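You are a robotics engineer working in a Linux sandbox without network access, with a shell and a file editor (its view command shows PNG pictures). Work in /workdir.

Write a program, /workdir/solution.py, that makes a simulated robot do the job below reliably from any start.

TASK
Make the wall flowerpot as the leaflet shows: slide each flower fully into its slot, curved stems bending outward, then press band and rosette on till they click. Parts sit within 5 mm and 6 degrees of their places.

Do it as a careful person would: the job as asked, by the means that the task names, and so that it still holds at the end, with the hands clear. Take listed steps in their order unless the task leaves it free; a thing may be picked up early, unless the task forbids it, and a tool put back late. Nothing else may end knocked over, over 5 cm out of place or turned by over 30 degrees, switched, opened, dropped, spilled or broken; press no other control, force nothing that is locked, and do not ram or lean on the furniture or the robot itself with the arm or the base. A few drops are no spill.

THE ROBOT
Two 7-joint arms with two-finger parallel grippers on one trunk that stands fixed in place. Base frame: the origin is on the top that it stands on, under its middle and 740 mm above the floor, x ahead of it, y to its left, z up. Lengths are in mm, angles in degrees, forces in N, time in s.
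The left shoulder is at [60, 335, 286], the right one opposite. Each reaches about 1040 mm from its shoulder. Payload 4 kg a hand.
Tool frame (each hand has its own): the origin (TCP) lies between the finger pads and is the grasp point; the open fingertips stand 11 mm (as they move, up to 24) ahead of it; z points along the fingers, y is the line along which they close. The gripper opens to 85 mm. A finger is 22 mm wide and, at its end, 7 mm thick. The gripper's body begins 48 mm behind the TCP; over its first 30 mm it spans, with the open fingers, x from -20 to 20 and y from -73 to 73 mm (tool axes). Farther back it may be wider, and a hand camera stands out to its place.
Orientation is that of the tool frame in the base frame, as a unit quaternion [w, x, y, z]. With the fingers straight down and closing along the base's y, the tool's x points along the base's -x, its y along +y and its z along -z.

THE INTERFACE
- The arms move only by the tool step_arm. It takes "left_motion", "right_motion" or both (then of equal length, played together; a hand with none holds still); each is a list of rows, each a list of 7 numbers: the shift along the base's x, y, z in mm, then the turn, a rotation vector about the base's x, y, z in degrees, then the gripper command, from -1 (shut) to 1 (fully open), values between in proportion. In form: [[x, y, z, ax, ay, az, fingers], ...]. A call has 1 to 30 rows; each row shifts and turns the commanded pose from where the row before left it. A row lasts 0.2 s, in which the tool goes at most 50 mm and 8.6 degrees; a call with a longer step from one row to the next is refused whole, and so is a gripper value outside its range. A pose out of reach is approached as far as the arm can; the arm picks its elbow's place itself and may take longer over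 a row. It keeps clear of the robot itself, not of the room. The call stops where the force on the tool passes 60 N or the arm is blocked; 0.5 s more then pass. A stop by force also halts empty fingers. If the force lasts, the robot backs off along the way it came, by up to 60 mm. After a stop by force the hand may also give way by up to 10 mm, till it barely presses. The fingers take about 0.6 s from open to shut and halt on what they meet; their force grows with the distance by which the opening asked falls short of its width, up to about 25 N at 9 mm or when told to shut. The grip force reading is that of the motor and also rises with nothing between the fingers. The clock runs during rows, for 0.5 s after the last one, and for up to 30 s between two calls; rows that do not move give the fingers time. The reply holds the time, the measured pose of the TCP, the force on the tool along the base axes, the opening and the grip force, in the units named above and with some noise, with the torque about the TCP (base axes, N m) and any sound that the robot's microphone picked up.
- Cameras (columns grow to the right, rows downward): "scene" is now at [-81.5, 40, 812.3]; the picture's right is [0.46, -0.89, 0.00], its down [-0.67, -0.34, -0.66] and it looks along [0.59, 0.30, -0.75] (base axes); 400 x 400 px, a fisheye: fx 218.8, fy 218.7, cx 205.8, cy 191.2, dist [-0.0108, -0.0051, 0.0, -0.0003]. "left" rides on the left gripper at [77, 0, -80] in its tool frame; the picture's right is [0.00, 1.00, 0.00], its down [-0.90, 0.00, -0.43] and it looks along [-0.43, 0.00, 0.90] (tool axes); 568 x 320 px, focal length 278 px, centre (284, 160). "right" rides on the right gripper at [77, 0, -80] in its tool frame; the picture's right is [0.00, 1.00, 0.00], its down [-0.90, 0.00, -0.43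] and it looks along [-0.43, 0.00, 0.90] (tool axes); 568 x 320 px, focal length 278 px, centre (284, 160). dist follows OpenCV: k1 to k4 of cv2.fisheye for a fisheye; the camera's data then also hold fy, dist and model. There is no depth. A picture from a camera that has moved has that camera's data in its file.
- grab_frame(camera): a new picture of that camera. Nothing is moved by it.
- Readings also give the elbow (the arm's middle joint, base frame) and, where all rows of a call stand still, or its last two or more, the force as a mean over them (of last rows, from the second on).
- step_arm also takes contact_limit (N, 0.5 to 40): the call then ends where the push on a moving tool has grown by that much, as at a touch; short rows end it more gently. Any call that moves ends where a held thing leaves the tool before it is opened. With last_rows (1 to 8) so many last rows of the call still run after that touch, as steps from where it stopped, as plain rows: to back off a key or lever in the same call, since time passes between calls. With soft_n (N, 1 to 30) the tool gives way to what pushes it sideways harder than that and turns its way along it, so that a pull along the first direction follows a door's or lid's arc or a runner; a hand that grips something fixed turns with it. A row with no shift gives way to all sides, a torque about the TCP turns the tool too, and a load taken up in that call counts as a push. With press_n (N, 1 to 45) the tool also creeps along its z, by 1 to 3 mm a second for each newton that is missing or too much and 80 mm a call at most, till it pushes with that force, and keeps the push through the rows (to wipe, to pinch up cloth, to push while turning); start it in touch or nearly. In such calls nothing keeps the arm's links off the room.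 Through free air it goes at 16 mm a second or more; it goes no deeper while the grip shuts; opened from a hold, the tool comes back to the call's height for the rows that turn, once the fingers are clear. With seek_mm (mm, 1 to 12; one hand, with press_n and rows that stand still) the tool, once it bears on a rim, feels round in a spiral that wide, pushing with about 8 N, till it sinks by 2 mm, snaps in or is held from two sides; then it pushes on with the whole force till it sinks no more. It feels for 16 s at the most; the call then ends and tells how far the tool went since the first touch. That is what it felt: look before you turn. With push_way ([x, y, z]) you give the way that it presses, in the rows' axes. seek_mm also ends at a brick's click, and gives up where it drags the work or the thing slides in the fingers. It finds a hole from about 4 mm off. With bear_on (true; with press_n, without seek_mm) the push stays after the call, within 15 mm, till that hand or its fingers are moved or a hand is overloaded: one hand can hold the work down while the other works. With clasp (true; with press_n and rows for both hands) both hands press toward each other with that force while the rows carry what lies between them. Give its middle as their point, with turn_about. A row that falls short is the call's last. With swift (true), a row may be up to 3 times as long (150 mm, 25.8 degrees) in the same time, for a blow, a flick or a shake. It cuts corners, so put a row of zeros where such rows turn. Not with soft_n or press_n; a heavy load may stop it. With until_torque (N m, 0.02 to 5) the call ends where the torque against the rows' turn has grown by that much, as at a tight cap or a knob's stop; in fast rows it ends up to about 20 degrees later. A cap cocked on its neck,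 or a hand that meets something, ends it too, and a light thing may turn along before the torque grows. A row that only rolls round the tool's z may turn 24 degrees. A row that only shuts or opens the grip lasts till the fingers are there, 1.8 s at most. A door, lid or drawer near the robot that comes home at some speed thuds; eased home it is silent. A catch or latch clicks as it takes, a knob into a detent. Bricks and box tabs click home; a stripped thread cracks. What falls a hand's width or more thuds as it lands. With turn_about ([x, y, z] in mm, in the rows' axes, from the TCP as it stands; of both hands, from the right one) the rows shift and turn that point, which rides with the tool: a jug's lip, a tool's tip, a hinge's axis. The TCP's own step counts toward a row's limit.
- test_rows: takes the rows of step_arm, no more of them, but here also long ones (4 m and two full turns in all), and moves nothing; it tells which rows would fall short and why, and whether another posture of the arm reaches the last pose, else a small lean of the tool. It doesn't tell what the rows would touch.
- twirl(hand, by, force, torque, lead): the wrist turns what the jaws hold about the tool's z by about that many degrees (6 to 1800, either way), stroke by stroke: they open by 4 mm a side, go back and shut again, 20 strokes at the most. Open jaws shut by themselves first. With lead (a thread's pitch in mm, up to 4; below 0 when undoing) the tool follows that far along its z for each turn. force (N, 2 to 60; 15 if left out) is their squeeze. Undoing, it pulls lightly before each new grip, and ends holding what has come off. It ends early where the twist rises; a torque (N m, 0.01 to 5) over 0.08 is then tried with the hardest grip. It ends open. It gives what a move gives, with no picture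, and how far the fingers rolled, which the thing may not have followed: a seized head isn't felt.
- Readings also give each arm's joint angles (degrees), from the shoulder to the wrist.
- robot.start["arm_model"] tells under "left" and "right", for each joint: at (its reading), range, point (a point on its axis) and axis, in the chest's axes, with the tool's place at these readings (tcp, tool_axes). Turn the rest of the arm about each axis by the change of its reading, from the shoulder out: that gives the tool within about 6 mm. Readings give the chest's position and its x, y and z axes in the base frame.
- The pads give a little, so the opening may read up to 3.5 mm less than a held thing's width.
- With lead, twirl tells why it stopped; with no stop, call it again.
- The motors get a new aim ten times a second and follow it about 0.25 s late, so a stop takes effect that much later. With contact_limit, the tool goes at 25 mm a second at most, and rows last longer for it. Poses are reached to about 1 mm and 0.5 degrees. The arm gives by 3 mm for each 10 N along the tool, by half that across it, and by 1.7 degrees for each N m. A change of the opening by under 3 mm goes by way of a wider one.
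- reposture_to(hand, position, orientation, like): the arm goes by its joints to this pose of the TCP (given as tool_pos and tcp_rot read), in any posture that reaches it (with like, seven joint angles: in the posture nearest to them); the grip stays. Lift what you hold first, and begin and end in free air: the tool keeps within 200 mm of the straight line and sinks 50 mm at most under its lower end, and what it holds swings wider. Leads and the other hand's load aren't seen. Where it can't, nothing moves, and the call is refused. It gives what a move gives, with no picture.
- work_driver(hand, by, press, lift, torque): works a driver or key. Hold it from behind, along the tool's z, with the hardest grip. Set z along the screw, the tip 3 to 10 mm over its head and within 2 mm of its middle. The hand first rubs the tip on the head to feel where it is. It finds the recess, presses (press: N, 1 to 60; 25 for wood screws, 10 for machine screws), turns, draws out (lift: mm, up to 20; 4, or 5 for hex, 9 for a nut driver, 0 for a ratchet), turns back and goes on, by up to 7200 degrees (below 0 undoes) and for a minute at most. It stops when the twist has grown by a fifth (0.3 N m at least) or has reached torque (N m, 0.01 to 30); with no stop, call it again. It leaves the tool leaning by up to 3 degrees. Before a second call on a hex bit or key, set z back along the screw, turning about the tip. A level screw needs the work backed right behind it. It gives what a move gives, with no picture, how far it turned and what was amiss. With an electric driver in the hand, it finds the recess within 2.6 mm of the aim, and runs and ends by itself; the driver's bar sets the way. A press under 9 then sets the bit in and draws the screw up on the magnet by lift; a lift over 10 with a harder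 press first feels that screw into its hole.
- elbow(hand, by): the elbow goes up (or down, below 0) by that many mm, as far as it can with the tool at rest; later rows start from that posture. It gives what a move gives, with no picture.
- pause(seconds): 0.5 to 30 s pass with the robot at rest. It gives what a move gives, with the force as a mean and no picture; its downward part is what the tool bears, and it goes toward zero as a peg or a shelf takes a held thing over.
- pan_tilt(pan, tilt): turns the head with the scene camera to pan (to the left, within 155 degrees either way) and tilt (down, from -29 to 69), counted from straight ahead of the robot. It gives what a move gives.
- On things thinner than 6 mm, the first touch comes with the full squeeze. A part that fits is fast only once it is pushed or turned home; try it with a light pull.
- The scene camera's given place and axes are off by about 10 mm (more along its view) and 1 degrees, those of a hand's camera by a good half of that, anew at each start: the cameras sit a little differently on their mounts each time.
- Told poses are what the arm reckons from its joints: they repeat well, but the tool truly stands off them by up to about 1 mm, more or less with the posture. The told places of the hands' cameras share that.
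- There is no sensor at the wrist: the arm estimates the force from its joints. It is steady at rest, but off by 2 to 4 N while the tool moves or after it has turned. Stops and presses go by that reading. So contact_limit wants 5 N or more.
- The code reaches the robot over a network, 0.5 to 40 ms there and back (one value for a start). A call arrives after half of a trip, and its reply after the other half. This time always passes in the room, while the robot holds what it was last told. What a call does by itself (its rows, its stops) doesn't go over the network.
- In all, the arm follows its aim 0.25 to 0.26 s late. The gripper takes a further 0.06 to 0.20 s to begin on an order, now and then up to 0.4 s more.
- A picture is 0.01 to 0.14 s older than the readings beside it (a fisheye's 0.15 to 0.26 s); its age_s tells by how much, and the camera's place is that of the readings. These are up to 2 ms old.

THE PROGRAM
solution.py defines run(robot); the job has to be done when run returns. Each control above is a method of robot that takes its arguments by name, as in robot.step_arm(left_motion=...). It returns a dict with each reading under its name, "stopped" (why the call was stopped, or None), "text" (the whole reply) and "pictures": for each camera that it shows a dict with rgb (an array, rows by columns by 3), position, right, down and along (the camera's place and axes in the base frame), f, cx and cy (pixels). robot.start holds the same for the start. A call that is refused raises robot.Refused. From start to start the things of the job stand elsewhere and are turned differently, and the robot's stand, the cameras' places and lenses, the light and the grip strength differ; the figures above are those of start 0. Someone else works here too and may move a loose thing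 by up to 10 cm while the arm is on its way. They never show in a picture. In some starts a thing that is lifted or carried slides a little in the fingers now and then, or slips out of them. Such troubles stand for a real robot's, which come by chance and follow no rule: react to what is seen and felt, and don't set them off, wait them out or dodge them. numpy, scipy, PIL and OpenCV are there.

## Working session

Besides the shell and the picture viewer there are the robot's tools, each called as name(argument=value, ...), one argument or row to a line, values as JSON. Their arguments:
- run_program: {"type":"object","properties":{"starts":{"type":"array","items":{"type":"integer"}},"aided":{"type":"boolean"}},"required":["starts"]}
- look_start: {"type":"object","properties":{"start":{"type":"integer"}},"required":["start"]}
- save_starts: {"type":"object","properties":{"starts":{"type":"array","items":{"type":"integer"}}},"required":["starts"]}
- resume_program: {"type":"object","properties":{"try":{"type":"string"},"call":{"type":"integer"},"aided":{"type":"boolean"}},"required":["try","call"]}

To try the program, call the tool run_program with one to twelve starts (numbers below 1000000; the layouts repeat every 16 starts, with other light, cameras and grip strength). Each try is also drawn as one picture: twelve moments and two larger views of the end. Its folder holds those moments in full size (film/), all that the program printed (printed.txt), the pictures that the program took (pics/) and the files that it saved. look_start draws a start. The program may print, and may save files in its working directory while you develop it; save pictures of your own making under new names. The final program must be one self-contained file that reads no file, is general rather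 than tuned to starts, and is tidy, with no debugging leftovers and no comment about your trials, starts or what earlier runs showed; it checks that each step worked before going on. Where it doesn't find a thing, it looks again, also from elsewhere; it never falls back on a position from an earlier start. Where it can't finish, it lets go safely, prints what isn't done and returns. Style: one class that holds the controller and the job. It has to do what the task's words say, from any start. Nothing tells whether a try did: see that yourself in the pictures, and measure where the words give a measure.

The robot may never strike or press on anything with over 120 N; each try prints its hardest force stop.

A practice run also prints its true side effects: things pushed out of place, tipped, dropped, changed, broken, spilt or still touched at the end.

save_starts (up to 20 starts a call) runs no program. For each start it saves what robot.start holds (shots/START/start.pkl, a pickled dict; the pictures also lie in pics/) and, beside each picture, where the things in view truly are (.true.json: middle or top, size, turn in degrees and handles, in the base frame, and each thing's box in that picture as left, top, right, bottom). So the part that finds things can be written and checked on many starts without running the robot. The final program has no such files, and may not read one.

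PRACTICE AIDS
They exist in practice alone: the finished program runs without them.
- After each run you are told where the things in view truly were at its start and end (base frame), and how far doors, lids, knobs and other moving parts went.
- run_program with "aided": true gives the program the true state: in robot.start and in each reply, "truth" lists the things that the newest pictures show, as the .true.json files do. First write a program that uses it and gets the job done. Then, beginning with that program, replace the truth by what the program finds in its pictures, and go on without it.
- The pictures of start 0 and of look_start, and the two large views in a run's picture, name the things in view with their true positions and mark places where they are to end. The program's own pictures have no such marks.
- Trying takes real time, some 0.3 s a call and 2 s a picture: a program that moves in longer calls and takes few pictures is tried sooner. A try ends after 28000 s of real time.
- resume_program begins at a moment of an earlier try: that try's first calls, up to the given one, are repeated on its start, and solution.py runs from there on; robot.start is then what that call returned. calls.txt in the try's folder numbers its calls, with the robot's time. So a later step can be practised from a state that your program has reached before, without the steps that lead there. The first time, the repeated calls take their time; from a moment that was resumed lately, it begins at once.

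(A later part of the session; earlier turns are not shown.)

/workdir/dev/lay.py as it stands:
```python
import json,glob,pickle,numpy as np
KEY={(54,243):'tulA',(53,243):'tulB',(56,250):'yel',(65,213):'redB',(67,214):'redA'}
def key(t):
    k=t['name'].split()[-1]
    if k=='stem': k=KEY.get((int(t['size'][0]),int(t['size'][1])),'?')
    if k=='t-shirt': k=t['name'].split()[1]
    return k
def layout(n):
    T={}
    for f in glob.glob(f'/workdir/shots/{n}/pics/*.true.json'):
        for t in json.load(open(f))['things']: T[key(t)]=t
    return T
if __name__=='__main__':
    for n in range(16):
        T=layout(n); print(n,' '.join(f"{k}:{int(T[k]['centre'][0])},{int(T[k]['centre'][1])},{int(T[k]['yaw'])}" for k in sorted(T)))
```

```bash
cd /workdir && head -c 29000 src/e_job.py
```

```text
# ---------------------------------------------------------------- the job

ORDER = list(PARTS)
SURVEYS = ({"left": (160, 480, 800), "right": (-480, -160, 160)}, {"left": (0, 320, 640), "right": (-640, -320, 0)})
MOST_STEPS = 80
GIVE = 0.3


class Florist:
    """Drives the robot through the leaflet's steps, looking before and after each of them.

    A step that goes wrong raises InterruptedError: the hands let go, and the job is planned anew from
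    what is seen then. LookupError means that a part, or a way to go on, can't be found.
    """

    def __init__(self, robot):
        self.robot, self.state = robot, robot.start
        self.stance = {hand: stance_of(*self.tool(hand)) for hand in SIDE}
        self.fingers = dict.fromkeys(SIDE, 1.0)
        self.mounts = {hand: np.zeros(6) for hand in SIDE}
        self.table = self.site = self.load = None
        self.poses, self.clicked, self.entered, self.doubtful = {}, {}, set(), set()
        self.misses, self.straightened = dict.fromkeys(PARTS, 0), dict.fromkeys(SLOTS, 0)
        self.seat = None
        self.snapped = self.reviewed = False

    # ------------------------------------------------------------ moving

    def tool(self, hand):
        w, x, y, z = self.state[hand + "_tcp_rot"]
        return np.array(self.state[hand + "_tool_pos"], float), Rotation.from_quat([x, y, z, w]).as_matrix()

    def command(self, hand, stance, control, /, **arguments):
        """Makes a call that takes a hand to a stance; tells whether it ran to its end."""
        self.state = control(**arguments)
        self.snapped |= any(sound in self.state.get("heard", "") for sound in ("snap", "click"))
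        elsewhere = self.state["stopped"] or "press_n" in arguments
        self.stance[hand] = stance_of(*self.tool(hand)) if elsewhere else np.array(stance)
        if self.load and self.load["hand"] == hand:
            self.poses[self.load["name"]] = compose(self.stance[hand][:3], self.load["in_hand"])
        return not self.state["stopped"]

    def swing(self, hand, stance):
        """Goes to a stance by the joints, in the planned posture; later plans avoid one that can't be reached."""
        x, y, z, w = Rotation.from_matrix(tool_axes(stance)).as_quat().tolist()
        try:
            self.command(hand, stance, self.robot.reposture_to, hand=hand, position=position(stance).tolist(),
                         orientation=[w, x, y, z], like=np.clip(posture(hand, stance)[0], -174, 174).tolist())
        except self.robot.Refused:
            if near(self.stance[hand], stance, 150, 60):
                self.move(hand, stance)
        if np.linalg.norm(self.tool(hand)[0] - position(stance)) > 6:
            if self.table and "held thing" not in (self.state["stopped"] or ""):
                self.table["barred"][hand].append(stance)
            self.stance[hand] = stance_of(*self.tool(hand))
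            raise InterruptedError(f"the {hand} hand did not get to its place")

    def move(self, hand, stance, step=30, **options):
        """Goes straight to a stance."""
        shift = position(stance) - position(self.stance[hand])
        turn = Rotation.from_matrix(tool_axes(stance) @ tool_axes(self.stance[hand]).T).as_rotvec(degrees=True)
        count = min(30, int(max(np.linalg.norm(shift) / step, np.linalg.norm(turn) / 5)) + 1)
        rows = [[*(shift / count).tolist(), *(turn / count).tolist(), self.fingers[hand]]] * count
        return self.command(hand, stance, self.robot.step_arm, **{hand + "_motion": rows}, **options)

    def stay(self, hand, rows=1, **options):
        self.command(hand, self.stance[hand], self.robot.step_arm,
                     **{hand + "_motion": [[0] * 6 + [self.fingers[hand]]] * rows}, **options)

    def set_fingers(self, hand, opening):
        order = float(np.clip(opening / 42.5 - 1, -1, 1))
        if order != self.fingers[hand]:
            self.fingers[hand] = order
            self.stay(hand)

    def lift(self, hand, height, step=30):
        """Goes straight up to a height, also if the move is cut short as the fingers come off something."""
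        for _ in range(4):
            if self.stance[hand][3] < height - 2:
                self.move(hand, raised(self.stance[hand], height - self.stance[hand][3]), step)

    def rise(self, hand):
        """Takes a hand that is low up above all parts."""
        if self.stance[hand][3] < 80:
            self.lift(hand, self.stance[hand][3] + HOVER)

    def lower(self, hand, height):
        """Goes straight down; tells whether the hand got near that height before it met something."""
        for _ in range(2):
            if self.stance[hand][3] > height + 6:
                self.move(hand, raised(self.stance[hand], height - self.stance[hand][3]), contact_limit=8)
        return self.stance[hand][3] <= height + 6

    def is_resting(self, hand):
        return np.allclose(self.stance[hand], rest(hand))

    def retire(self, hand):
        self.rise(hand)
        if not self.is_resting(hand):
            self.swing(hand, rest(hand))

    def hands(self):
        """Both hands, the one that is out at work first."""
        return sorted(SIDE, key=self.is_resting)

    # ------------------------------------------------------------ what is where

    def offset(self, name):
        """A flower's tip along and across its slot from where it belongs, and its turn."""
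        return relative(in_lane(self.poses["pot"], name, self.seat or SEATED), self.poses[name])

    def error(self, name):
        """How far a flower's tip or its middle is from its place."""
        along, across, turn = self.offset(name)
        return np.hypot(max(along, 0), max(abs(across), abs(across + 120 * np.radians(turn))))

    def is_lined_up(self, name):
        """Whether a flower lies in its lane. One that overlaps the pot and wasn't slid in lies on top of it."""
        along, across, turn = self.offset(name)
        mouth = mouth_radius(name, 6) - SEATED
        return (-8 if name in self.entered else mouth) < along < mouth + 25 and abs(across) < 10 and abs(turn) < 7

    def level(self, name):
        """The height at which a part lies."""
        on_pot = name in ON_PEGS and depth_in(placed(POT_OUTLINE, self.poses["pot"]), self.poses[name][None])[0] > 0
        return PLATE if on_pot else 0

    def riders(self):
        """The parts that stick in the pot or sit on it."""
        return [name for name in SLOTS if self.is_lined_up(name)
                and SEATED + self.offset(name)[0] < mouth_radius(name, 0) - 5] + list(self.clicked)

    def record(self, name, pose):
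        """Takes note of where a part lies; what rides on the pot goes with it."""
        if name == "pot":
            for rider in self.riders():
                self.poses[rider] = compose(pose, relative(self.poses["pot"], self.poses[rider]))
            self.reviewed &= near(pose, self.poses["pot"], 4, 2)
        heading = self.poses[name][2]
        self.poses[name] = np.r_[pose[:2], wrap(heading + wrap(pose[2] - heading, PERIOD.get(name, 360)))]

    # ------------------------------------------------------------ seeing

    def shoot(self, hand):
        other = OTHER_HAND[hand]
        own_links = arm_balls(hand, self.stance[hand])[-LINK_BALLS // 2:]
        return {"hand": hand, "picture": self.robot.grab_frame(camera=hand)["pictures"][hand],
                "tool": self.tool(hand), "opening": self.state[hand + "_opening"],
                "robot": np.vstack([COLUMN_BALLS, own_links, arm_balls(other, self.stance[other])])}

    def look(self, hand):
        return make_view(self.shoot(hand), self.mounts[hand])

    def look_from(self, hand, stance):
        self.swing(hand, stance)
        self.set_fingers(hand, 85)
        return self.look(hand)

    def sight(self, view, name):
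        """Fits a part near where it is believed to be; tells whether it is there."""
        if name == "pot":
            covers = [solid(other, self.poses[other], PLATE) for other in self.clicked]
        else:
            covers = [solid("pot", self.poses["pot"])] if name in SLOTS else []
        fit = follow(hiding(view, covers), name, self.poses[name], self.level(name))
        if is_sound(fit):
            self.record(name, fit["pose"])
        return is_sound(fit)

    def notice(self, view, wanted):
        """Takes note of loose parts that have moved; tells whether the wanted one is in view."""
        found = False
        for name, fit in detect(view, ORDER).items():
            if name == wanted and fit["seen"] > 0.7 and fit["score"] > LEAST_SCORE.get(name, 0.65):
                self.record(name, fit["pose"])
                found = True
            elif (fit["seen"] > 0.9 and fit["score"] > 0.85 and name not in self.riders()
                  and 12 < np.hypot(*(fit["pose"] - self.poses[name])[:2]) < 200):
                self.record(name, fit["pose"])
        return found

    def inspect(self, hand, name, towards, height):
        """Looks at a part from above, from the posture nearest to a stance; tells whether it was seen."""
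        middle = placed([PARTS[name]["body"].mean(0)], self.poses[name])[0]
        stances = viewpoints(middle, towards[2] + np.arange(0, 360, 20), (15, 0, 30, -15), height)
        stances = stances[attainable(self.table, hand, stances)]
        if not len(stances):
            return False
        self.retire(OTHER_HAND[hand])
        turn = np.abs(posture(hand, stances)[0][:, 6] - posture(hand, towards)[0][6])
        view = self.look_from(hand, stances[(turn + 2 * np.abs(stances[:, 4] - 15)).argmin()])
        seen = self.sight(view, name)
        if self.notice(view, None if seen else name):
            self.sight(view, name)
            return True
        return seen

    def find(self, hand, name, towards):
        """Finds a part again: where it was, then from higher up and other sides, then all over the table."""
        looks = ((hand, 0, 260), (hand, 90, 380), (OTHER_HAND[hand], 0, 320), (hand, -90, 320))
        if not (any(self.inspect(looker, name, towards + (0, 0, turn, 0, 0), height) for looker, turn, height in looks)
                or any(self.notice(make_view(shot, self.mounts[shot["hand"]]), name)
                       for stops in SURVEYS for shot in self.scan(stops))):
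            raise LookupError(f"the {name} is nowhere to be seen")
        self.doubtful.discard(name)

    def scan(self, stops, hands=SIDE):
        """Yields pictures from high up that together cover the table."""
        for hand in hands:
            self.retire(OTHER_HAND[hand])
            self.set_fingers(hand, 85)
            yield from self.tour(hand, [np.array([370, y, 180, 420, 5.0]) for y in stops[hand]])

    def tour(self, hand, stances):
        """Yields a picture from each of the stances that the hand gets to."""
        for stance in stances:
            with suppress(InterruptedError):
                self.swing(hand, stance)
                yield self.shoot(hand)

    def sightings(self, shots):
        views = [make_view(shot, self.mounts[shot["hand"]]) for shot in shots]
        return [(view, name, fit) for view in views for name, fit in detect(view, ORDER).items()
                if fit["seen"] > 0.6 and fit["score"] > LEAST_SCORE.get(name, 0.65)]

    def survey(self):
        """Calibrates both hand cameras, finds all parts and charts the table."""
        high, close = [], []
        for hand in SIDE:
            high += self.scan(SURVEYS[0], [hand])
            close += self.tour(hand, ring_of_views(hand, self.sightings(high)))
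        for _ in range(2):
            sightings = self.sightings(high + close)
            self.mounts = calibrate([s for s in sightings if s[1] != "rosette" and s[2]["score"] > 0.7], self.mounts)
        self.poses = best_poses(self.sightings(high + close))
        if len(self.poses) < len(PARTS):
            high += self.scan(SURVEYS[1])
            self.poses = best_poses(self.sightings(high + close))
        if len(self.poses) < len(PARTS):
            raise LookupError("not found: " + ", ".join(name for name in ORDER if name not in self.poses))
        self.table = chart_table([make_view(shot, self.mounts[shot["hand"]]) for shot in high], self.poses)

    def review(self):
        """Measures the pot and all that rides on it, as the mean of views from different sides."""
        pot, riders = self.poses["pot"], self.riders()
        pots, places = [], {name: [] for name in riders}
        for hand, turn in product(self.hands(), (0, 180, 90, -90)):
            if len(pots) >= 2 and all(places.values()):
                break
            stances = viewpoints(in_lane(pot, "yellow aster", 160), pot[2] + turn + np.array([0, 20, -20]),
                                 (15, 0, 30), 330)
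            stances = stances[attainable(self.table, hand, stances)]
            if len(stances):
                self.retire(OTHER_HAND[hand])
                view = self.look_from(hand, stances[0])
                if not self.sight(view, "pot"):
                    continue
                pots.append(self.poses["pot"])
                for name in riders:
                    if self.sight(view, name):
                        places[name].append(relative(self.poses["pot"], self.poses[name]))
        if pots:
            self.record("pot", mean_pose(pots))
        for name in filter(places.get, riders):
            self.poses[name] = compose(self.poses["pot"], mean_pose(places[name]))
        self.doubtful |= {name for name in riders if not places[name]} if pots else {"pot"}
        self.reviewed = bool(pots)

    # ------------------------------------------------------------ handling

    def holds(self, hand, grip):
        return abs(self.state[hand + "_opening"] - grip["width"]) < 4.5

    def take(self, hand, name, grip):
        """From above the part, closes the fingers on it where it lies."""
        pose = self.poses[name]
        self.doubtful.add(name)
        self.swing(hand, raised(stance_at(pose, grip["stance"]), HOVER + self.level(name)))
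        if not (self.sight(self.look(hand), name) and near(self.poses[name], pose, 15, 10)):
            raise InterruptedError(f"the {name} is no longer where it was")
        stance = raised(stance_at(self.poses[name], grip["stance"]), self.level(name))
        self.set_fingers(hand, grip["opening"])
        self.move(hand, raised(stance, 26))
        self.load = {"hand": hand, "name": name, "grip": grip, "in_hand": relative(grip["stance"], (0, 0, 0))}
        self.move(hand, stance, contact_limit=8)
        if self.stance[hand][3] > stance[3] + 4:
            raise InterruptedError(f"the fingers came down on something at the {name}")
        self.set_fingers(hand, 0)
        self.check_load()

    def check_load(self):
        if not self.holds(self.load["hand"], self.load["grip"]):
            raise InterruptedError(f"the {self.load['name']} is not between the fingers")

    def release(self):
        hand, grip = self.load["hand"], self.load["grip"]
        self.load = None
        self.set_fingers(hand, grip["opening"])
        self.rise(hand)
        self.set_fingers(hand, 85)

    def let_go(self):
        """Sets down what is still held, and takes both hands clear of the parts."""
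        if self.load:
            self.misses[self.load["name"]] += 1
            if self.holds(self.load["hand"], self.load["grip"]):
                self.lower(self.load["hand"], self.load["grip"]["stance"][3] + 0.5)
            self.release()
        for hand in SIDE:
            self.rise(hand)
            self.set_fingers(hand, 85)
        for hand in SIDE:
            if not any(map(self.is_resting, SIDE)):
                with suppress(InterruptedError):
                    self.retire(hand)

    def carry(self, name, plan):
        """Picks a part up and takes it along the planned way; tells whether it still lay where that starts."""
        hand, planned = plan["hand"], self.poses[name]
        self.find(hand, name, plan["way"][0])
        if not near(self.poses[name], planned, 12, 8):
            return False
        self.retire(OTHER_HAND[hand])
        self.take(hand, name, plan["grip"])
        self.entered.discard(name)
        self.go_along(hand, plan["way"])
        return True

    def go_along(self, hand, way):
        """Lifts the held part and takes it along a way."""
        self.lift(hand, way[0, 3], 12)
        self.check_load()
        for start, end in zip(way, way[1:]):
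            count = int(np.ceil(max(np.hypot(*(end - start)[:2]) / 130, abs(wrap(end[2] - start[2])) / 45)))
            for stance in between(start, end, np.arange(1, count + 1) / max(count, 1)):
                self.swing(hand, stance)
                self.check_load()

    def take_back(self, plan, reason):
        self.go_along(plan["hand"], plan["way"][::-1])
        self.doubtful |= set(in_the_way(placed(PARTS[self.load["name"]]["body"], plan["goal"]), self.poses, 110))
        raise InterruptedError(reason)

    def put_down(self, name, plan):
        """Sets the held part down; if something lies under it, takes it back to where it came from."""
        hand = plan["hand"]
        if not self.lower(hand, plan["grip"]["stance"][3] + 0.5):
            self.take_back(plan, f"there is something under the {name}")
        self.release()
        self.find(hand, name, self.stance[hand])

    def hold_pot(self, hand, hold):
        """Presses the pot down with the tips of the shut fingers and keeps it so."""
        pose = self.poses["pot"]
        view = self.look_from(hand, raised(stance_at(pose, hold), HOVER))
        if not (self.sight(view, "pot") and near(self.poses["pot"], pose, 8, 5)):
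            raise InterruptedError("the pot is no longer where it was")
        stance, above = stance_at(self.poses["pot"], hold), 22 if "rosette" in self.clicked else 6
        self.set_fingers(hand, 0)
        self.move(hand, raised(stance, above + 8))
        self.move(hand, raised(stance, -2), 2, contact_limit=6)
        self.stay(hand, 6, press_n=12, push_way=[0, 0, -1], bear_on=True)
        if not -6 < self.stance[hand][3] - stance[3] < above:
            raise InterruptedError("the fingertips do not rest on the pot")

    def watch_lane(self, name, plan):
        """Measures the pot and the flower in its lane, and checks that both are as the plan expects."""
        pot = self.poses["pot"]
        view = self.look_from(plan["hand"], plan["view"])
        if not (self.sight(view, "pot") and self.sight(view, name) and near(self.poses["pot"], pot, 10, 5)
                and self.is_lined_up(name)):
            raise InterruptedError(f"the {name} is not in line with its slot")

    def push(self, hand, name, grip, short):
        """Grips a flower that lies in its lane, turns it into line and slides it to some way short of its seat."""
        travel = max(self.offset(name)[0] - short, 0)
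        self.take(hand, name, grip)
        self.entered.add(name)
        start = (self.seat or SEATED) + self.offset(name)[0]
        in_line, goal = (raised(stance_at(in_lane(self.poses["pot"], name, r), grip["stance"]), 0.3)
                         for r in (start, start - travel))
        self.move(hand, in_line, 3)
        self.move(hand, goal, 0.7, contact_limit=9)
        self.release()

    def slide_in(self, name):
        """One hand holds the pot down while the other slides the flower along the table into its slot.

        The first flower is pushed home hard, and shows where the pictures put the end of a slot. The others
        go only just that far, as pushing the pot away would unseat those before them.
        """
        pot = self.poses["pot"]
        plan = self.planned(plan_slide, pot, name) or self.planned(plan_slide, pot, name, False)
        if plan is None:
            raise LookupError(f"the hands can't get at the slot of the {name}")
        hand, holder = plan["hand"], OTHER_HAND[plan["hand"]]
        short = max(mouth_radius(name, 14) + 14 - plan["shank"]["at"] - SEATED, 4)
        self.reviewed = False
        self.doubtful |= {"pot", name}
        self.retire(holder)
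        self.watch_lane(name, plan)
        if plan["hold"] is not None:
            self.hold_pot(holder, plan["hold"])
            self.watch_lane(name, plan)
        if self.offset(name)[0] > short + 15:
            self.push(hand, name, plan["shank"], short)
            self.watch_lane(name, plan)
        self.push(hand, name, plan["neck"], -1.3 if self.seat else -4)
        self.watch_lane(name, plan)
        if not self.seat and self.offset(name)[0] < 2:
            self.seat = SEATED + min(self.offset(name)[0] + 0.3, 0.5)
        self.retire(holder)
        self.doubtful -= {"pot", name}

    def straighten(self, name):
        """Turns a flower that is in its slot into line, stopping short of where it would push the pot away."""
        self.straightened[name] += 1
        ways = [way for way in self.planned(grips_for, name, self.poses) or [] if way[1]["at"] > 100]
        if ways:
            hand, grip, _ = ways[0]
            self.reviewed = False
            self.retire(OTHER_HAND[hand])
            self.set_fingers(hand, 85)
            self.push(hand, name, grip, 0.8)
            self.doubtful.discard(name)

    def aim_at_pegs(self, name, plan):
        """Looks at the held part and at the pot below it; gives the stance that puts it on its pegs."""
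        hand, grip = plan["hand"], plan["grip"]["stance"]
        self.lift(hand, grip[3] + PLATE + HOVER)
        self.check_load()
        view, now = self.look(hand), stance_of(*self.tool(hand))
        fit = follow(view, name, self.poses[name], now[3] - grip[3])
        if not (is_sound(fit) and self.sight(hiding(view, [solid(name, fit["pose"], now[3] - grip[3])]), "pot")
                and near(self.goal(name), plan["goal"], 20, 10)):
            self.take_back(plan, f"the {name} is not above its pegs")
        in_hand = self.load["in_hand"]
        slip = (relative(now, fit["pose"]) - in_hand)[:2]
        in_hand[:2] += slip if np.hypot(*slip) > 3 else 0.6 * slip
        return raised(stance_at(self.goal(name), np.r_[relative(in_hand, (0, 0, 0)), grip[3:]]), PLATE)

    def snug_up(self, hand, stance):
        """By the part just pressed on, draws the pot against the flowers, so that no slack is left in the slots."""
        slack = np.clip(np.mean([self.offset(name)[0] for name in SLOTS]) + 1, 0, 4)
        shift = placed([(slack, 0)], (0, 0, self.poses["pot"][2]))[0]
        eased = raised(self.stance[hand], GIVE * max(self.state[hand + "_wrist_force"][2], 0))
        self.move(hand, eased, 2)
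        self.move(hand, np.r_[stance[:2] + shift, eased[2:]], 0.7, contact_limit=12)

    def press_on(self, name, plan):
        """Sets the band or the rosette, held above the pot, on its pegs and presses till it clicks."""
        hand = plan["hand"]
        self.snapped = self.reviewed = False
        for _ in range(3):
            stance = self.aim_at_pegs(name, plan)
            self.move(hand, raised(stance, 14))
            self.move(hand, stance, 1, contact_limit=8)
            self.stay(hand, 8, press_n=12, push_way=[0, 0, -1])
            if not self.snapped and self.stance[hand][3] < stance[3] + 4:
                self.stay(hand, 8, press_n=30, push_way=[0, 0, -1])
            if self.snapped or self.stance[hand][3] < stance[3] + 2:
                self.clicked[name] = self.snapped
                self.snug_up(hand, stance)
                self.release()
                self.doubtful.discard(name)
                return
        self.take_back(plan, f"the {name} does not go onto its pegs")

    # ------------------------------------------------------------ the steps

    def planned(self, planner, *arguments):
        """What a planner finds with the usual margins or, failing that, with narrower ones."""
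        for leeway in (0, 5, 10):
            plan = planner(dict(self.table, leeway=leeway), *arguments)
            if plan is not None:
                return plan
        return None

    def goal(self, name):
        """Where a part is to be carried."""
        pot = self.poses["pot"] if self.is_in("pot") else self.site
        return lane_start(pot, name) if name in SLOTS else compose(pot, ON_PEGS.get(name, (0, 0, 0)))

    def is_in(self, name):
        if name == "pot":
            return near(self.poses["pot"], self.site, 8, 3) or bool(self.riders())
        return self.is_lined_up(name) and self.offset(name)[0] < 4 if name in SLOTS else name in self.clicked

    def is_crooked(self, name):
        return self.straightened[name] < 5 and self.error(name) > 2.6 + 0.2 * self.straightened[name]

    def ways_to_take(self, name):
        """The grips for a part that leave the other parts alone, if there are any; after misses, others first."""
        ways = self.planned(grips_for, name, self.poses) or []
        ways = [way for way in ways if not way[2]] or ways
        skipped = self.misses[name] // 2 % max(len(ways), 1)
        return ways[skipped:] + ways[:skipped]

    def put_aside(self, name, keep_clear=()):
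        """Moves a part to a spot that no step before its own needs, and from which a hand can bring it on."""
        pot = self.poses["pot"] if self.is_in("pot") else self.site
        reserved = [work_zone(pot, step) for step in ORDER[:ORDER.index(name)]] + list(keep_clear)
        plan = self.planned(plan_parking, name, self.poses, reserved, self.goal(name), self.ways_to_take(name))
        if plan is None:
            raise LookupError(f"there is no way to move the {name}")
        if self.carry(name, plan):
            self.put_down(name, plan)

    def bring(self, name):
        """Does the next thing that the step with this part needs."""
        loose = {other: self.poses[other] for other in ORDER[1:] if other != name and other not in self.riders()}
        blocking = in_the_way(work_zone(self.site if name == "pot" else self.poses["pot"], name), loose, 8)
        if blocking and name not in ON_PEGS:
            return self.put_aside(blocking[0])
        if name in SLOTS and self.is_lined_up(name):
            return self.slide_in(name)
        ways = self.ways_to_take(name)
        for other in ways[0][2] if ways else ():
            if other in loose and any(not way[2] for way in self.ways_to_take(other)):
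                return self.put_aside(other, [placed(ways[0][1]["footprint"], self.poses[name])])
        plan = self.planned(plan_carry, name, self.poses[name], self.goal(name), ways)
        if plan is None:
            return self.put_aside(name)
        if self.carry(name, plan):
            self.press_on(name, plan) if name in ON_PEGS else self.put_down(name, plan)

    def advance(self):
        """Does what is due next; tells whether there was anything left to do."""
        missing = [name for name in ORDER if not self.is_in(name)]
        crooked = [name for name in SLOTS if self.is_crooked(name)]
        if self.doubtful:
            hand = self.hands()[0]
            self.find(hand, min(self.doubtful, key=ORDER.index), self.stance[hand])
        elif missing and missing[0] not in ON_PEGS:
            self.bring(missing[0])
        elif not self.reviewed:
            self.review()
        elif crooked:
            for name in crooked:
                self.straighten(name)
        elif missing:
            self.bring(missing[0])
        else:
            return False
        return True

    def work(self):
        for _ in range(MOST_STEPS):
            try:
                if not self.advance():
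                    return
            except InterruptedError:
                self.let_go()

    def build(self):
        try:
            self.survey()
            self.site = self.planned(choose_site, self.poses)
            if self.site is None:
                raise LookupError("there is no room to build")
            self.work()
        except (LookupError, InterruptedError, self.robot.Refused) as trouble:
            print("Stopped:", trouble)
        self.let_go()
        for hand in self.hands():
            with suppress(InterruptedError):
                self.retire(hand)
        undone = [name for name in ORDER[1:] if self.site is None or not self.is_in(name)
                  or (self.error(name) > 5 if name in SLOTS else not self.clicked[name])]
        print("Not done: " + ", ".join(undone) if undone else "The flowerpot is finished.")


def run(robot):
    Florist(robot).build()
```

```bash
cd /workdir && tail -c +29001 src/e_job.py; cat dev/dbg.py; cat dev/mk.sh; cat dev/lg.sh
```

```text
# ---- practice-only logging
import pickle, time, traceback
_f = open('log.txt', 'w'); _n = [0, 0]; _depth = [0]
def _fmt(x):
    if isinstance(x, np.ndarray): return '[' + ' '.join(f'{v:.1f}' for v in x.ravel()[:15]) + ']'
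    if isinstance(x, (float, np.floating)): return f'{x:.2f}'
    if isinstance(x, dict): return '{' + ' '.join(f'{k}={_fmt(v)}' for k, v in x.items() if k in ('hand', 'goal', 'stance', 'grip', 'hold', 'merit', 'pose', 'score', 'seen', 'spread', 'crowding', 'left', 'right')) + '}'
    return str(x)
def LOG(*a): print('  ' * _depth[0] + ' '.join(map(_fmt, a)), file=_f, flush=True)
class _R:
    def __init__(s, r): s.r = r; s.start = r.start; s.Refused = r.Refused; s.truth = None
    def __getattr__(s, k):
        def call(**kw):
            try: o = getattr(s.r, k)(**kw)
            except s.r.Refused as e: LOG('REFUSED', k, kw.get('position'), e); raise
            _n[1] += 1
            if k == 'grab_frame': s.truth = o.get('truth'); return o
            h = kw.get('hand') or ('left' if 'left_motion' in kw else 'right')
            ex = {q: v for q, v in o.items() if q not in s.start and q != 'truth' and 'mean force' not in q and 'joints allow' not in q and 'still press' not in q and 'stopped in' not in q}
            LOG('.', _n[1], k[:4], h[0], o['clock'], o[h + '_tool_pos'], 'F', o[h + '_wrist_force'], 'op', o[h + '_opening'], *[f'{q}={v}' for q, v in kw.items() if q in ('contact_limit', 'press_n', 'seek_mm')], *(['STOP', o['stopped'].split('): ')[-1][:45]] if o['stopped'] else []), *([str(ex)] if ex else []))
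            return o
        return call
def _trace(name):
    g = getattr(Florist, name)
    def w(self, *a, **k):
        LOG('>', name, *a); _depth[0] += 1
        if name == 'advance': pickle.dump({q: v for q, v in self.__dict__.items() if q not in ('robot', 'state')}, open(f'state{_n[1]}.pkl', 'wb')); LOG('@call', _n[1])
        try: r = g(self, *a, **k)
        except (InterruptedError, LookupError) as e:
            if name == 'advance': LOG('SETBACK', repr(e), *([traceback.format_exc()] if type(e) not in (InterruptedError, LookupError) else []))
            raise
        finally: _depth[0] -= 1
        if name == 'review': LOG('REVIEW pot', self.poses['pot'], *[f'{k[:1]}{k.split()[1][:1]} {_fmt(self.offset(k))}{self.error(k):.1f}' for k in SLOTS], *[f'{k} {_fmt(relative(self.goal(k), self.poses[k]))}' for k in self.clicked])
        if r is not None and name != 'advance': LOG('<', name, r)
        if name == 'survey': LOG('mounts', self.mounts, 'edge', self.table['edge'], *[f'{k} {_fmt(v)}' for k, v in self.poses.items()])
        if name == 'watch_lane': LOG('OFFSET', a[0], self.offset(a[0]), 'pot', self.poses['pot'])
        return r
    setattr(Florist, name, w)
for _k in 'survey find take carry put_down hold_pot watch_lane slide_in press_on put_aside advance bring review straighten push let_go take_back aim_at_pegs snug_up'.split():
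    if hasattr(Florist, _k): _trace(_k)
_shoot = Florist.shoot
def _s(self, hand):
    shot = _shoot(self, hand); nm = f'p{_n[0]:03d}'; _n[0] += 1
    pickle.dump({'shot': shot, 'mount': self.mounts[hand], 'truth': self.robot.truth, 'poses': dict(self.poses)}, open(nm + '.pkl', 'wb')); LOG('pic', nm, hand)
    return shot
Florist.shoot = _s
_follow = follow
def follow(view, name, pose, lift=0, *a, **k):
    f = _follow(view, name, pose, lift, *a, **k); LOG('fit', name, f, 'moved', relative(pose, f['pose']), 'lift', float(lift)); return f
_run = run
def run(robot):
    try: _run(_R(robot))
    except Exception: LOG(traceback.format_exc()); print("EXC", traceback.format_exc()[-150:])
cd /workdir; cat src/[a-e]_*.py > final.py; cat final.py dev/dbg.py $1 > solution.py; python -m py_compile solution.py
# condensed log: lg.sh run [width]
grep -v "^ *pic" /workdir/runs/$1/log.txt | grep -E "> bring|> carry|> straighten|STOP|heard|False|REFUSED|Error|line [0-9]|put_aside|TRUE|SETBACK|REVIEW|take_back" | sed -E 's/^ +//; s/grip=\{stance=//' | cut -c1-${2:-170}
```

run_program(
  starts=[8,12,13,14,15],
  aided=true,
)

```text
start 8: the program ran to its end; ended at 1026 s after 516 calls; force stops 0; side effects: none; picture: runs/027_start8/film.png
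truly, at the start (base frame, mm): slotted flowerpot middle [190.0, 640.0, 19.0], turned 24.0 degrees; aster stem middle [373.0, 617.0, 11.0], turned 173.0 degrees; tulip stem middle [235.0, 181.0, 11.0], turned 103.0 degrees; aster stem middle [273.0, 916.0, 11.0], turned 83.0 degrees; tulip stem middle [258.0, 790.0, 11.0], turned 93.0 degrees; aster stem middle [359.0, 384.0, 11.0], turned 63.0 degrees; scalloped rim band middle [150.0, 20.0, 6.0], turned -61.0 degrees; folded white t-shirt middle [301.0, -225.0, 30.0], turned 91.0 degrees; folded blue t-shirt middle [306.0, -219.0, 10.0], turned 89.0 degrees
truly, at the end (base frame, mm): slotted flowerpot middle [173.0, 567.0, 19.0], turned -13.0 degrees; aster stem middle [74.0, 659.0, 11.0], turned 19.0 degrees; tulip stem middle [128.0, 691.0, 11.0], turned 3.0 degrees; aster stem middle [201.0, 691.0, 11.0], turned -13.0 degrees; tulip stem middle [266.0, 662.0, 11.0], turned -27.0 degrees; aster stem middle [305.0, 608.0, 11.0], turned -45.0 degrees; scalloped rim band middle [180.0, 599.0, 35.0], turned -12.0 degrees; foam rosette middle [169.0, 549.0, 37.0], turned -12.0 degrees
The flowerpot is finished.

start 12: the program ran to its end; ended at 1179 s after 590 calls; force stops 0; side effects: none; picture: runs/027_start12/film.png
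truly, at the start (base frame, mm): slotted flowerpot middle [302.0, 321.0, 19.0], turned -92.0 degrees; aster stem middle [146.0, 515.0, 11.0], turned 99.0 degrees; tulip stem middle [228.0, -5.0, 11.0], turned 88.0 degrees; aster stem middle [118.0, 732.0, 11.0], turned 89.0 degrees; tulip stem middle [260.0, 638.0, 11.0], turned 85.0 degrees; aster stem middle [137.0, 123.0, 11.0], turned 70.0 degrees; scalloped rim band middle [254.0, -155.0, 6.0], turned -135.0 degrees; foam rosette middle [155.0, 287.0, 8.0], turned -21.0 degrees
truly, at the end (base frame, mm): slotted flowerpot middle [314.0, 241.0, 19.0], turned 150.0 degrees; aster stem middle [382.0, 125.0, 11.0], turned -177.0 degrees; tulip stem middle [320.0, 109.0, 11.0], turned 166.0 degrees; aster stem middle [251.0, 130.0, 11.0], turned 150.0 degrees; tulip stem middle [194.0, 180.0, 11.0], turned 134.0 degrees; aster stem middle [177.0, 242.0, 11.0], turned 118.0 degrees; scalloped rim band middle [297.0, 213.0, 35.0], turned 151.0 degrees; foam rosette middle [323.0, 257.0, 37.0], turned -137.0 degrees; folded white t-shirt middle [251.0, -375.0, 30.0], turned 91.0 degrees; folded blue t-shirt middle [256.0, -369.0, 10.0], turned 89.0 degrees
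The flowerpot is finished.

start 13: the program ran to its end; ended at 912 s after 460 calls; force stops 0; side effects: none; picture: runs/027_start13/film.png
truly, at the start (base frame, mm): slotted flowerpot middle [298.0, 605.0, 19.0], turned -10.0 degrees; aster stem middle [273.0, 753.0, 11.0], turned 78.0 degrees; tulip stem middle [284.0, 252.0, 11.0], turned 95.0 degrees; aster stem middle [323.0, 1015.0, 11.0], turned 98.0 degrees; tulip stem middle [239.0, 886.0, 11.0], turned 77.0 degrees; aster stem middle [242.0, 397.0, 11.0], turned 105.0 degrees; scalloped rim band middle [379.0, 103.0, 6.0], turned 116.0 degrees; foam rosette middle [387.0, 384.0, 8.0], turned 112.0 degrees; folded white t-shirt middle [301.0, -125.0, 30.0], turned 91.0 degrees; folded blue t-shirt middle [306.0, -119.0, 10.0], turned 89.0 degrees
truly, at the end (base frame, mm): slotted flowerpot middle [211.0, 528.0, 19.0], turned -15.0 degrees; aster stem middle [116.0, 623.0, 11.0], turned 17.0 degrees; tulip stem middle [172.0, 654.0, 11.0], turned 0.0 degrees; aster stem middle [244.0, 650.0, 11.0], turned -15.0 degrees; tulip stem middle [310.0, 616.0, 11.0], turned -31.0 degrees; aster stem middle [344.0, 561.0, 11.0], turned -48.0 degrees; scalloped rim band middle [220.0, 560.0, 35.0], turned -15.0 degrees; foam rosette middle [206.0, 511.0, 37.0], turned -159.0 degrees; leaflet middle [-62.0, 638.0, 133.0], turned 109.0 degrees
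The flowerpot is finished.

start 14: the program ran to its end; ended at 958 s after 465 calls; force stops 0; side effects: none; picture: runs/027_start14/film.png
truly, at the start (base frame, mm): slotted flowerpot middle [233.0, 456.0, 19.0], turned -87.0 degrees; aster stem middle [390.0, 532.0, 11.0], turned 165.0 degrees; tulip stem middle [134.0, 154.0, 11.0], turned 67.0 degrees; aster stem middle [184.0, 906.0, 11.0], turned 69.0 degrees; tulip stem middle [209.0, 731.0, 11.0], turned 68.0 degrees; aster stem middle [290.0, 302.0, 11.0], turned 90.0 degrees; scalloped rim band middle [296.0, -9.0, 6.0], turned 151.0 degrees; foam rosette middle [374.0, 194.0, 8.0], turned 165.0 degrees; folded white t-shirt middle [301.0, -225.0, 30.0], turned 91.0 degrees; folded blue t-shirt middle [306.0, -219.0, 10.0], turned 89.0 degrees
truly, at the end (base frame, mm): slotted flowerpot middle [190.0, 504.0, 19.0], turned -23.0 degrees; aster stem middle [109.0, 612.0, 11.0], turned 9.0 degrees; tulip stem middle [167.0, 635.0, 11.0], turned -7.0 degrees; aster stem middle [241.0, 622.0, 11.0], turned -23.0 degrees; tulip stem middle [300.0, 580.0, 11.0], turned -38.0 degrees; aster stem middle [327.0, 521.0, 11.0], turned -55.0 degrees; scalloped rim band middle [203.0, 534.0, 35.0], turned -23.0 degrees; foam rosette middle [183.0, 487.0, 37.0], turned -131.0 degrees; leaflet middle [-79.0, 646.0, 133.0], turned 86.0 degrees
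The flowerpot is finished.

start 15: the program ran to its end; ended at 970 s after 493 calls; force stops 0; side effects: none; picture: runs/027_start15/film.png
truly, at the start (base frame, mm): slotted flowerpot middle [284.0, 580.0, 19.0], turned -113.0 degrees; aster stem middle [280.0, 776.0, 11.0], turned 92.0 degrees; tulip stem middle [232.0, 237.0, 11.0], turned 92.0 degrees; aster stem middle [269.0, 979.0, 11.0], turned 69.0 degrees; tulip stem middle [254.0, 861.0, 11.0], turned 88.0 degrees; aster stem middle [311.0, 324.0, 11.0], turned 89.0 degrees; scalloped rim band middle [336.0, 144.0, 6.0], turned 179.0 degrees; foam rosette middle [376.0, 422.0, 8.0], turned 25.0 degrees; folded white t-shirt middle [301.0, -125.0, 30.0], turned 91.0 degrees; folded blue t-shirt middle [306.0, -119.0, 10.0], turned 89.0 degrees
truly, at the end (base frame, mm): slotted flowerpot middle [361.0, 60.0, 19.0], turned 29.0 degrees; aster stem middle [225.0, 63.0, 11.0], turned 60.0 degrees; tulip stem middle [245.0, 124.0, 11.0], turned 44.0 degrees; aster stem middle [298.0, 172.0, 11.0], turned 29.0 degrees; tulip stem middle [368.0, 192.0, 11.0], turned 14.0 degrees; aster stem middle [432.0, 177.0, 11.0], turned -3.0 degrees; scalloped rim band middle [345.0, 89.0, 35.0], turned 29.0 degrees; foam rosette middle [369.0, 45.0, 37.0], turned 137.0 degrees; leaflet middle [-23.0, 706.0, 133.0], turned 79.0 degrees
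The flowerpot is finished.
```

```bash
cd /workdir && cat dev/err.py && sed -n 1,60p dev/t.py && python dev/err.py 027_start8 027_start12 027_start13 027_start14 027_start15
```

```text
# true end errors: err.py "pot x,y,yaw; then x,y,yaw of parts"  or  err.py RUN (last aided picture)
exec(open('/workdir/dev/t.py').read())
MID={'yellow aster':(125,0),'left tulip':(121.5,19.3),'right tulip':(121.5,-19.1),'left aster':(106.5,26.5),'right aster':(107,-27.5)}
def report(T):
    out=[]
    for n in SLOTS:
        if n not in T: out.append(n+' ?'); continue
        r=relative(compose(in_lane(T['pot'],n,SEATED),(*MID[n],0)),compose(T[n],(*MID[n],0)))
        out.append('%s %.1f(%.1f,%.1f,%d)'%(n[0]+n.split()[1][0],np.hypot(*r[:2]),*r[:2],round(r[2])))
    for n in ON_PEGS:
        if n in T: r=relative(compose(T['pot'],ON_PEGS[n]),T[n]); out.append('%s %.1f,%d'%(n[0],np.hypot(*r[:2]),wrap(r[2],PERIOD.get(n,360))))
    return ' '.join(out)
if __name__=='__main__':
  for run in sys.argv[1:]:
    fs=sorted(glob.glob(f'/workdir/runs/{run}/p[0-9]*.pkl')); T={}
    for f in fs[-3:]: T.update(true_poses(pickle.load(open(f,'rb'))['truth']))
    print(run,len(fs),report(T) if 'pot' in T else 'no pot',open(f'/workdir/runs/{run}/printed.txt').read().strip()[-100:])
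import sys,glob,pickle,time,os,types
sys.path.insert(0,'/workdir/dev')
for f in sorted(glob.glob('/workdir/src/[a-d]_*.py')): exec(compile(open(f).read(),f,'exec'))
np.set_printoptions(suppress=True,linewidth=200,precision=2)
NAME={'yel':'yellow aster','tulA':'left tulip','tulB':'right tulip','redB':'left aster','redA':'right aster','flowerpot':'pot','band':'band','rosette':'rosette'}
TIPB={'yel':(0,-125),'redB':(26.5,-106.5),'redA':(-27.5,-107),'tulA':(19.3,-121.5),'tulB':(-19.1,-121.5),'band':(0,3)}
from lay import key as tkey
def true_poses(things):
    out={}
    for t in things or []:
        k=tkey(t)
        if k in NAME: out[NAME[k]]=compose((*t['centre'][:2],t['yaw']),(*TIPB.get(k,(0,0)),90))
    return out
def q2R(q): return Rotation.from_quat([*q[1:],q[0]]).as_matrix()
def loadv(f,mount=None,hand=None):
    d=pickle.load(open(f,'rb'))
    if 'shot' in d: shot=d['shot']
    else:
        s=d['state']; p=d['pic']; h=hand or min(('left','right'),key=lambda h:np.linalg.norm(np.subtract(s[h+'_tool_pos'],p['position'])))
        B=[COLUMN_BALLS]+[np.c_[np.linspace(shoulder(k),s[k+'_elbow'],7),np.full(7,56)] for k in SIDE]
        shot=dict(hand=h,picture=p,tool=(np.array(s[h+'_tool_pos']),q2R(s[h+'_tcp_rot'])),opening=s[h+'_opening'],robot=np.vstack(B))
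    if mount is None: mount=d.get('mount',np.zeros(6))
    if isinstance(mount,dict): mount=mount[shot['hand']]
    v=make_view(shot,mount); v['truth']=true_poses(d.get('truth')); v['d']=d; return v
PAL=np.array([(0,0,90),(120,120,120),(255,0,0),(255,100,200),(255,230,0),(255,130,0),(0,200,0),(130,70,20),(255,255,255),(0,0,0),(0,90,90)],np.uint8)
def draw(v,fits={},lab=True,s=1):
    im=(255*(v['rgb']/255)**.7).astype(np.uint8); im=cv2.resize(im,None,fx=s,fy=s,interpolation=cv2.INTER_CUBIC)
    hid=cv2.resize((v['label']==HIDDEN).astype(np.uint8),None,fx=s,fy=s,interpolation=0); im[cv2.morphologyEx(hid,cv2.MORPH_GRADIENT,np.ones((2,2)))>0]=(0,160,160)
    for n,f in fits.items():
        e=f['edges']; err=edge_errors(v,e,f['pose'])[0] if len(e) else []
        for (x,y),r in zip((e[:,:2]+.5)*s,err): cv2.circle(im,(int(x),int(y)),0 if s<2 else 1,(0,255,255) if abs(r)<.7 else (255,0,255),-1)
        x,y=project(v,np.r_[f['pose'][:2],15])*s
        cv2.putText(im,f"{n[:7]} {f['score']:.2f}",(int(np.clip(x,0,480*s)),int(np.clip(y,10,315*s))),0,.4,(255,255,0))
    return np.hstack([im,cv2.resize(PAL[v['label']],None,fx=s,fy=s,interpolation=0)]) if lab else im
def sheet(ims,cols,out='/tmp/m.png'):
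    ims=list(ims); ims+=[ims[0]*0]*(-len(ims)%cols)
    cv2.imwrite(out,np.vstack([np.hstack(ims[i:i+cols]) for i in range(0,len(ims),cols)])[:,:,::-1])
COL={RED:(220,0,0),PINK:(255,100,200),YELLOW:(220,190,0),WHITE:(0,150,255)}
def plot(table,poses,site=None,s=.3,txt='',extra=()):
    h=(table['room']<0).sum(0); im=np.stack([np.where(h>0,200-h*12,255)]*3,-1).astype(np.uint8)
    im=cv2.resize(im,None,fx=10*s,fy=10*s,interpolation=0); P=lambda p:(int((p[1]-CORNER[1]+5)*s),int((p[0]-CORNER[0]+5)*s))
    cv2.line(im,P((table['edge'],-900)),P((table['edge'],table['end'])),(0,0,0))
    if site is not None:
        for n in ('pot',*SLOTS):
            for p in work_zone(site,n): cv2.circle(im,P(p),0,(120,220,120),-1)
    for n,q in poses.items():
        for p in placed(PARTS[n]['body'],q): cv2.circle(im,P(p),0,COL[PARTS[n]['colour']],-1)
    for p in extra: cv2.circle(im,P(p),1,(0,0,255),-1)
    im=np.ascontiguousarray(im[int(60*s):int(720*s),int(350*s):int(2020*s)][::-1,::-1]); cv2.putText(im,txt,(3,12),0,.4,(0,0,200)); im[-1]=0; im[:,-1]=0; return im
027_start8 99 ya 0.9(0.6,0.6,0) lt 0.5(0.5,-0.0,0) rt 3.9(2.5,3.0,2) la 0.7(0.7,0.3,0) ra 3.3(3.3,-0.0,0) b 0.5,1 r 0.6,1 The flowerpot is finished.
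027_start12 108 ya 1.5(1.1,0.9,0) lt 1.2(0.9,-0.7,0) rt 3.2(3.0,-1.2,0) la 0.6(-0.3,0.6,1) ra 1.7(1.4,-0.9,0) b 0.7,1 r 0.7,1 The flowerpot is finished.
027_start13 89 ya 0.3(-0.1,-0.3,0) lt 1.9(1.0,-1.7,-1) rt 1.5(0.7,-1.3,0) la 0.3(0.1,-0.3,0) ra 2.4(0.7,-2.2,-1) b 0.5,0 r 1.4,0 The flowerpot is finished.
027_start14 92 ya 2.2(2.0,-0.8,0) lt 1.6(1.5,0.3,0) rt 2.7(2.6,0.6,1) la 0.8(0.8,-0.2,0) ra 2.9(2.9,-0.3,0) b 0.4,0 r 0.6,0 The flowerpot is finished.
027_start15 95 ya 2.2(2.0,0.8,0) lt 2.3(1.6,-1.7,-1) rt 2.2(1.3,1.7,1) la 1.8(1.8,-0.0,-1) ra 1.6(1.5,-0.5,0) b 0.1,0 r 2.0,0 The flowerpot is finished.
```

```bash
cd /workdir && for s in 8 12 13 14 15; do echo "== $s"; sh dev/lg.sh 027_start$s 190 | grep -E "SETBACK|REVIEW|REFUSED|straighten|False|Error|take_back|put_aside"; done
```

```text
== 8
> put_aside right tulip
REVIEW pot [175.9 565.8 76.6] ya [0.9 0.8 -1.2]1.9 lt [1.6 0.2 0.3]1.9 rt [1.6 -0.1 1.7]3.8 la [1.9 -0.0 0.0]1.9 ra [2.1 0.3 0.5]2.5
> straighten right tulip
REVIEW pot [175.6 566.0 77.6] ya [0.8 0.8 -2.2]3.8 lt [1.7 0.4 -0.7]2.0 rt [0.9 0.7 -0.2]1.1 la [1.9 1.0 -1.3]2.7 ra [1.5 0.7 -0.6]1.7
> straighten yellow aster
> straighten left aster
REVIEW pot [174.7 565.8 77.7] ya [1.6 0.3 0.1]1.7 lt [1.8 -0.7 -0.9]3.1 rt [1.7 -0.2 -0.4]2.0 la [0.7 -0.3 -0.2]0.9 ra [2.5 -0.3 -0.8]3.1
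> straighten left tulip
> straighten right aster
REVIEW pot [172.6 566.3 78.0] ya [1.4 -0.7 -0.4]2.1 lt [0.1 -0.4 -0.7]1.9 rt [2.2 1.0 -1.6]3.3 la [0.3 0.3 -1.1]2.1 ra [1.8 0.1 -0.5]2.0
> straighten right tulip
REVIEW pot [172.7 566.3 77.8] ya [1.3 -0.5 -0.3]1.7 lt [0.1 -0.5 -0.5]1.5 rt [1.3 -0.1 1.1]2.6 la [-0.2 0.7 -1.1]1.6 ra [2.0 -0.2 -0.2]2.1
REVIEW pot [172.3 567.6 78.1] ya [0.1 -0.0 -0.8]1.7 lt [0.1 -0.0 -0.9]1.9 rt [0.4 0.4 0.5]1.6 la [-0.1 0.7 -1.2]1.9 ra [1.4 0.5 -0.9]2.0 band [-0.2 -0.3 0.2]
> put_aside rosette
REVIEW pot [171.2 567.6 77.5] ya [0.3 -0.6 -0.4]1.5 lt [-0.0 -0.6 -0.5]1.7 rt [1.0 -0.1 1.0]2.1 la [-0.3 0.1 -0.8]1.5 ra [2.5 0.6 -0.7]2.6 band [-0.2 -0.3 0.3] rosette [1.2 -0.2 -0.3]
== 12
> put_aside left tulip
> put_aside right aster
SETBACK InterruptedError('the right aster is not between the fingers')
> put_aside right aster
REVIEW pot [312.3 240.6 -118.5] ya [1.1 0.4 -1.9]3.7 lt [1.7 0.4 -1.8]3.8 rt [2.0 0.1 0.0]2.0 la [0.5 0.6 0.2]1.1 ra [0.0 -0.8 1.2]1.6
> straighten yellow aster
> straighten left tulip
REVIEW pot [312.9 242.1 -119.2] ya [1.5 -0.8 0.7]1.7 lt [1.2 -0.6 0.4]1.4 rt [3.5 -0.3 0.5]3.6 la [0.5 -0.2 0.7]1.4 ra [2.8 -1.1 1.6]3.5
> straighten right tulip
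> straighten right aster
REVIEW pot [313.2 242.3 -119.7] ya [2.7 -0.4 1.5]3.8 lt [2.7 -0.4 1.0]3.2 rt [1.8 -0.2 0.7]2.1 la [2.0 -0.2 1.2]3.2 ra [0.8 -0.2 0.5]1.2
> straighten yellow aster
> straighten left tulip
> straighten left aster
REVIEW pot [313.8 244.2 -119.5] ya [2.0 0.5 -0.2]2.1 lt [2.1 0.6 -0.7]2.3 rt [3.1 0.8 0.0]3.2 la [0.8 0.1 -0.1]0.8 ra [2.6 0.6 0.0]2.7
> straighten right tulip
REVIEW pot [313.7 243.9 -119.6] ya [2.3 0.3 0.4]2.6 lt [3.0 0.0 -0.1]3.0 rt [0.8 -0.5 0.5]1.0 la [1.7 1.3 -0.1]2.1 ra [1.5 -1.0 1.2]2.1
REVIEW pot [310.9 242.6 -119.6] ya [0.0 0.6 0.5]1.6 lt [0.6 0.6 0.2]1.2 rt [0.8 0.2 0.1]0.9 la [0.4 0.6 0.9]2.5 ra [0.5 -0.7 0.5]0.8 band [-0.1 0.4 0.5]
REVIEW pot [314.8 241.1 -119.8] ya [1.5 -0.6 0.3]1.6 lt [1.5 -0.8 -0.1]1.8 rt [2.9 -0.2 -0.2]2.9 la [1.0 0.5 0.0]1.1 ra [2.9 -0.8 0.3]3.0 band [-0.3 -0.2 0.3] rosette [1.4 -0.1 1.1]
> straighten right aster
REVIEW pot [315.2 240.6 -119.8] ya [1.2 -1.0 0.1]1.5 lt [1.1 -1.2 -0.2]1.9 rt [2.7 -0.7 -0.3]3.0 la [0.5 0.0 0.0]0.5 ra [1.2 -0.4 -0.3]1.5 band [-0.3 -0.2 0.2] rosette [1.5 -0.2 0.8]
== 13
> put_aside left aster
REVIEW pot [210.5 526.2 74.4] ya [1.8 -1.1 2.2]3.9 lt [2.8 0.1 -0.2]2.8 rt [2.2 -0.4 1.6]3.8 la [2.7 -0.4 0.7]2.9 ra [1.6 0.6 -0.5]1.7
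> straighten yellow aster
> straighten left tulip
> straighten right tulip
> straighten left aster
REVIEW pot [211.9 525.8 74.6] ya [1.1 0.6 -0.1]1.3 lt [2.1 0.4 -0.1]2.1 rt [1.4 1.1 -0.1]1.7 la [1.8 0.3 0.5]2.2 ra [0.9 0.7 -0.4]1.2
REVIEW pot [212.0 527.2 74.5] ya [-0.0 0.1 0.1]0.3 lt [0.8 0.4 -0.0]0.9 rt [1.0 0.9 -0.2]1.3 la [0.6 0.2 0.7]1.9 ra [0.7 0.6 -0.6]1.0 band [-0.6 -0.2 -0.1]
< carry False
REVIEW pot [210.8 527.2 74.5] ya [0.2 -0.1 -0.1]0.4 lt [1.0 -0.7 0.0]1.2 rt [1.5 0.7 -0.4]1.6 la [0.8 -0.4 0.6]1.2 ra [1.7 0.8 -0.9]1.9 band [-0.4 -0.1 -0.0] rosette [1.2 -0.1 -0.3]
== 14
> put_aside right tulip
> put_aside left aster
REVIEW pot [192.0 502.9 68.0] ya [0.4 0.2 -1.2]2.2 lt [1.4 0.6 -2.2]4.3 rt [1.3 1.1 -0.4]1.7 la [1.0 0.6 -1.0]1.8 ra [0.1 -0.1 0.3]0.6
> straighten left tulip
REVIEW pot [191.0 502.6 67.4] ya [0.7 -0.6 -0.6]1.9 lt [1.9 -0.9 0.2]2.1 rt [2.0 -0.7 0.6]2.2 la [0.4 -0.2 -0.4]1.1 ra [1.7 -0.1 -0.9]2.6
> straighten right aster
REVIEW pot [191.2 502.5 67.3] ya [0.8 -0.4 -0.5]1.7 lt [2.1 -0.8 0.3]2.2 rt [2.1 -0.6 0.6]2.3 la [0.6 -0.2 -0.3]1.0 ra [1.1 0.6 -0.2]1.3
< carry False
REVIEW pot [192.4 505.1 67.2] ya [-0.6 -0.2 -0.3]0.8 lt [0.4 -0.2 0.6]1.1 rt [0.3 -0.4 0.6]0.9 la [-0.4 0.6 0.1]0.7 ra [-0.3 -0.1 -0.1]0.3 band [-0.3 -0.0 0.1]
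REVIEW pot [190.9 504.0 67.2] ya [1.2 -0.3 -0.5]1.9 lt [1.7 -1.0 0.4]2.0 rt [2.1 -0.1 0.4]2.3 la [0.4 -0.7 0.0]0.8 ra [1.6 0.7 -0.3]1.8 band [0.1 0.1 -0.1] rosette [1.3 0.2 -0.4]
== 15
> put_aside band
> put_aside left tulip
> put_aside right aster
REVIEW pot [360.5 60.9 119.0] ya [1.8 -1.0 2.2]3.9 lt [2.2 0.1 -0.2]2.2 rt [0.7 0.2 0.6]1.6 la [0.2 1.5 -1.4]1.5 ra [0.5 -0.7 -0.2]1.2
> straighten yellow aster
REVIEW pot [361.9 61.5 119.0] ya [1.3 -0.4 0.1]1.3 lt [2.8 -0.1 0.2]2.8 rt [0.4 -0.5 1.2]2.1 la [1.2 1.0 -0.9]1.6 ra [0.0 -0.3 0.1]0.3
> straighten left tulip
REVIEW pot [362.1 61.8 119.0] ya [1.0 -0.1 0.1]1.0 lt [0.6 0.2 -0.8]1.6 rt [0.1 -0.3 1.2]2.3 la [1.2 1.6 -0.9]2.0 ra [-0.5 0.0 0.0]0.1
REVIEW pot [362.1 61.0 119.1] ya [1.6 -0.9 0.1]1.9 lt [1.0 -0.1 -1.0]2.4 rt [0.8 -0.5 1.1]2.0 la [1.5 1.1 -1.1]2.0 ra [0.3 0.2 -0.2]0.4 band [0.0 -0.0 -0.1]
REVIEW pot [361.3 61.6 119.3] ya [0.6 -0.8 -0.2]1.4 lt [0.3 -0.1 -1.2]2.7 rt [0.2 -0.6 0.8]1.1 la [0.7 1.2 -1.4]1.7 ra [-0.2 -0.0 -0.5]1.0 band [-0.2 -0.3 -0.3] rosette [1.3 -0.1 0.1]
```

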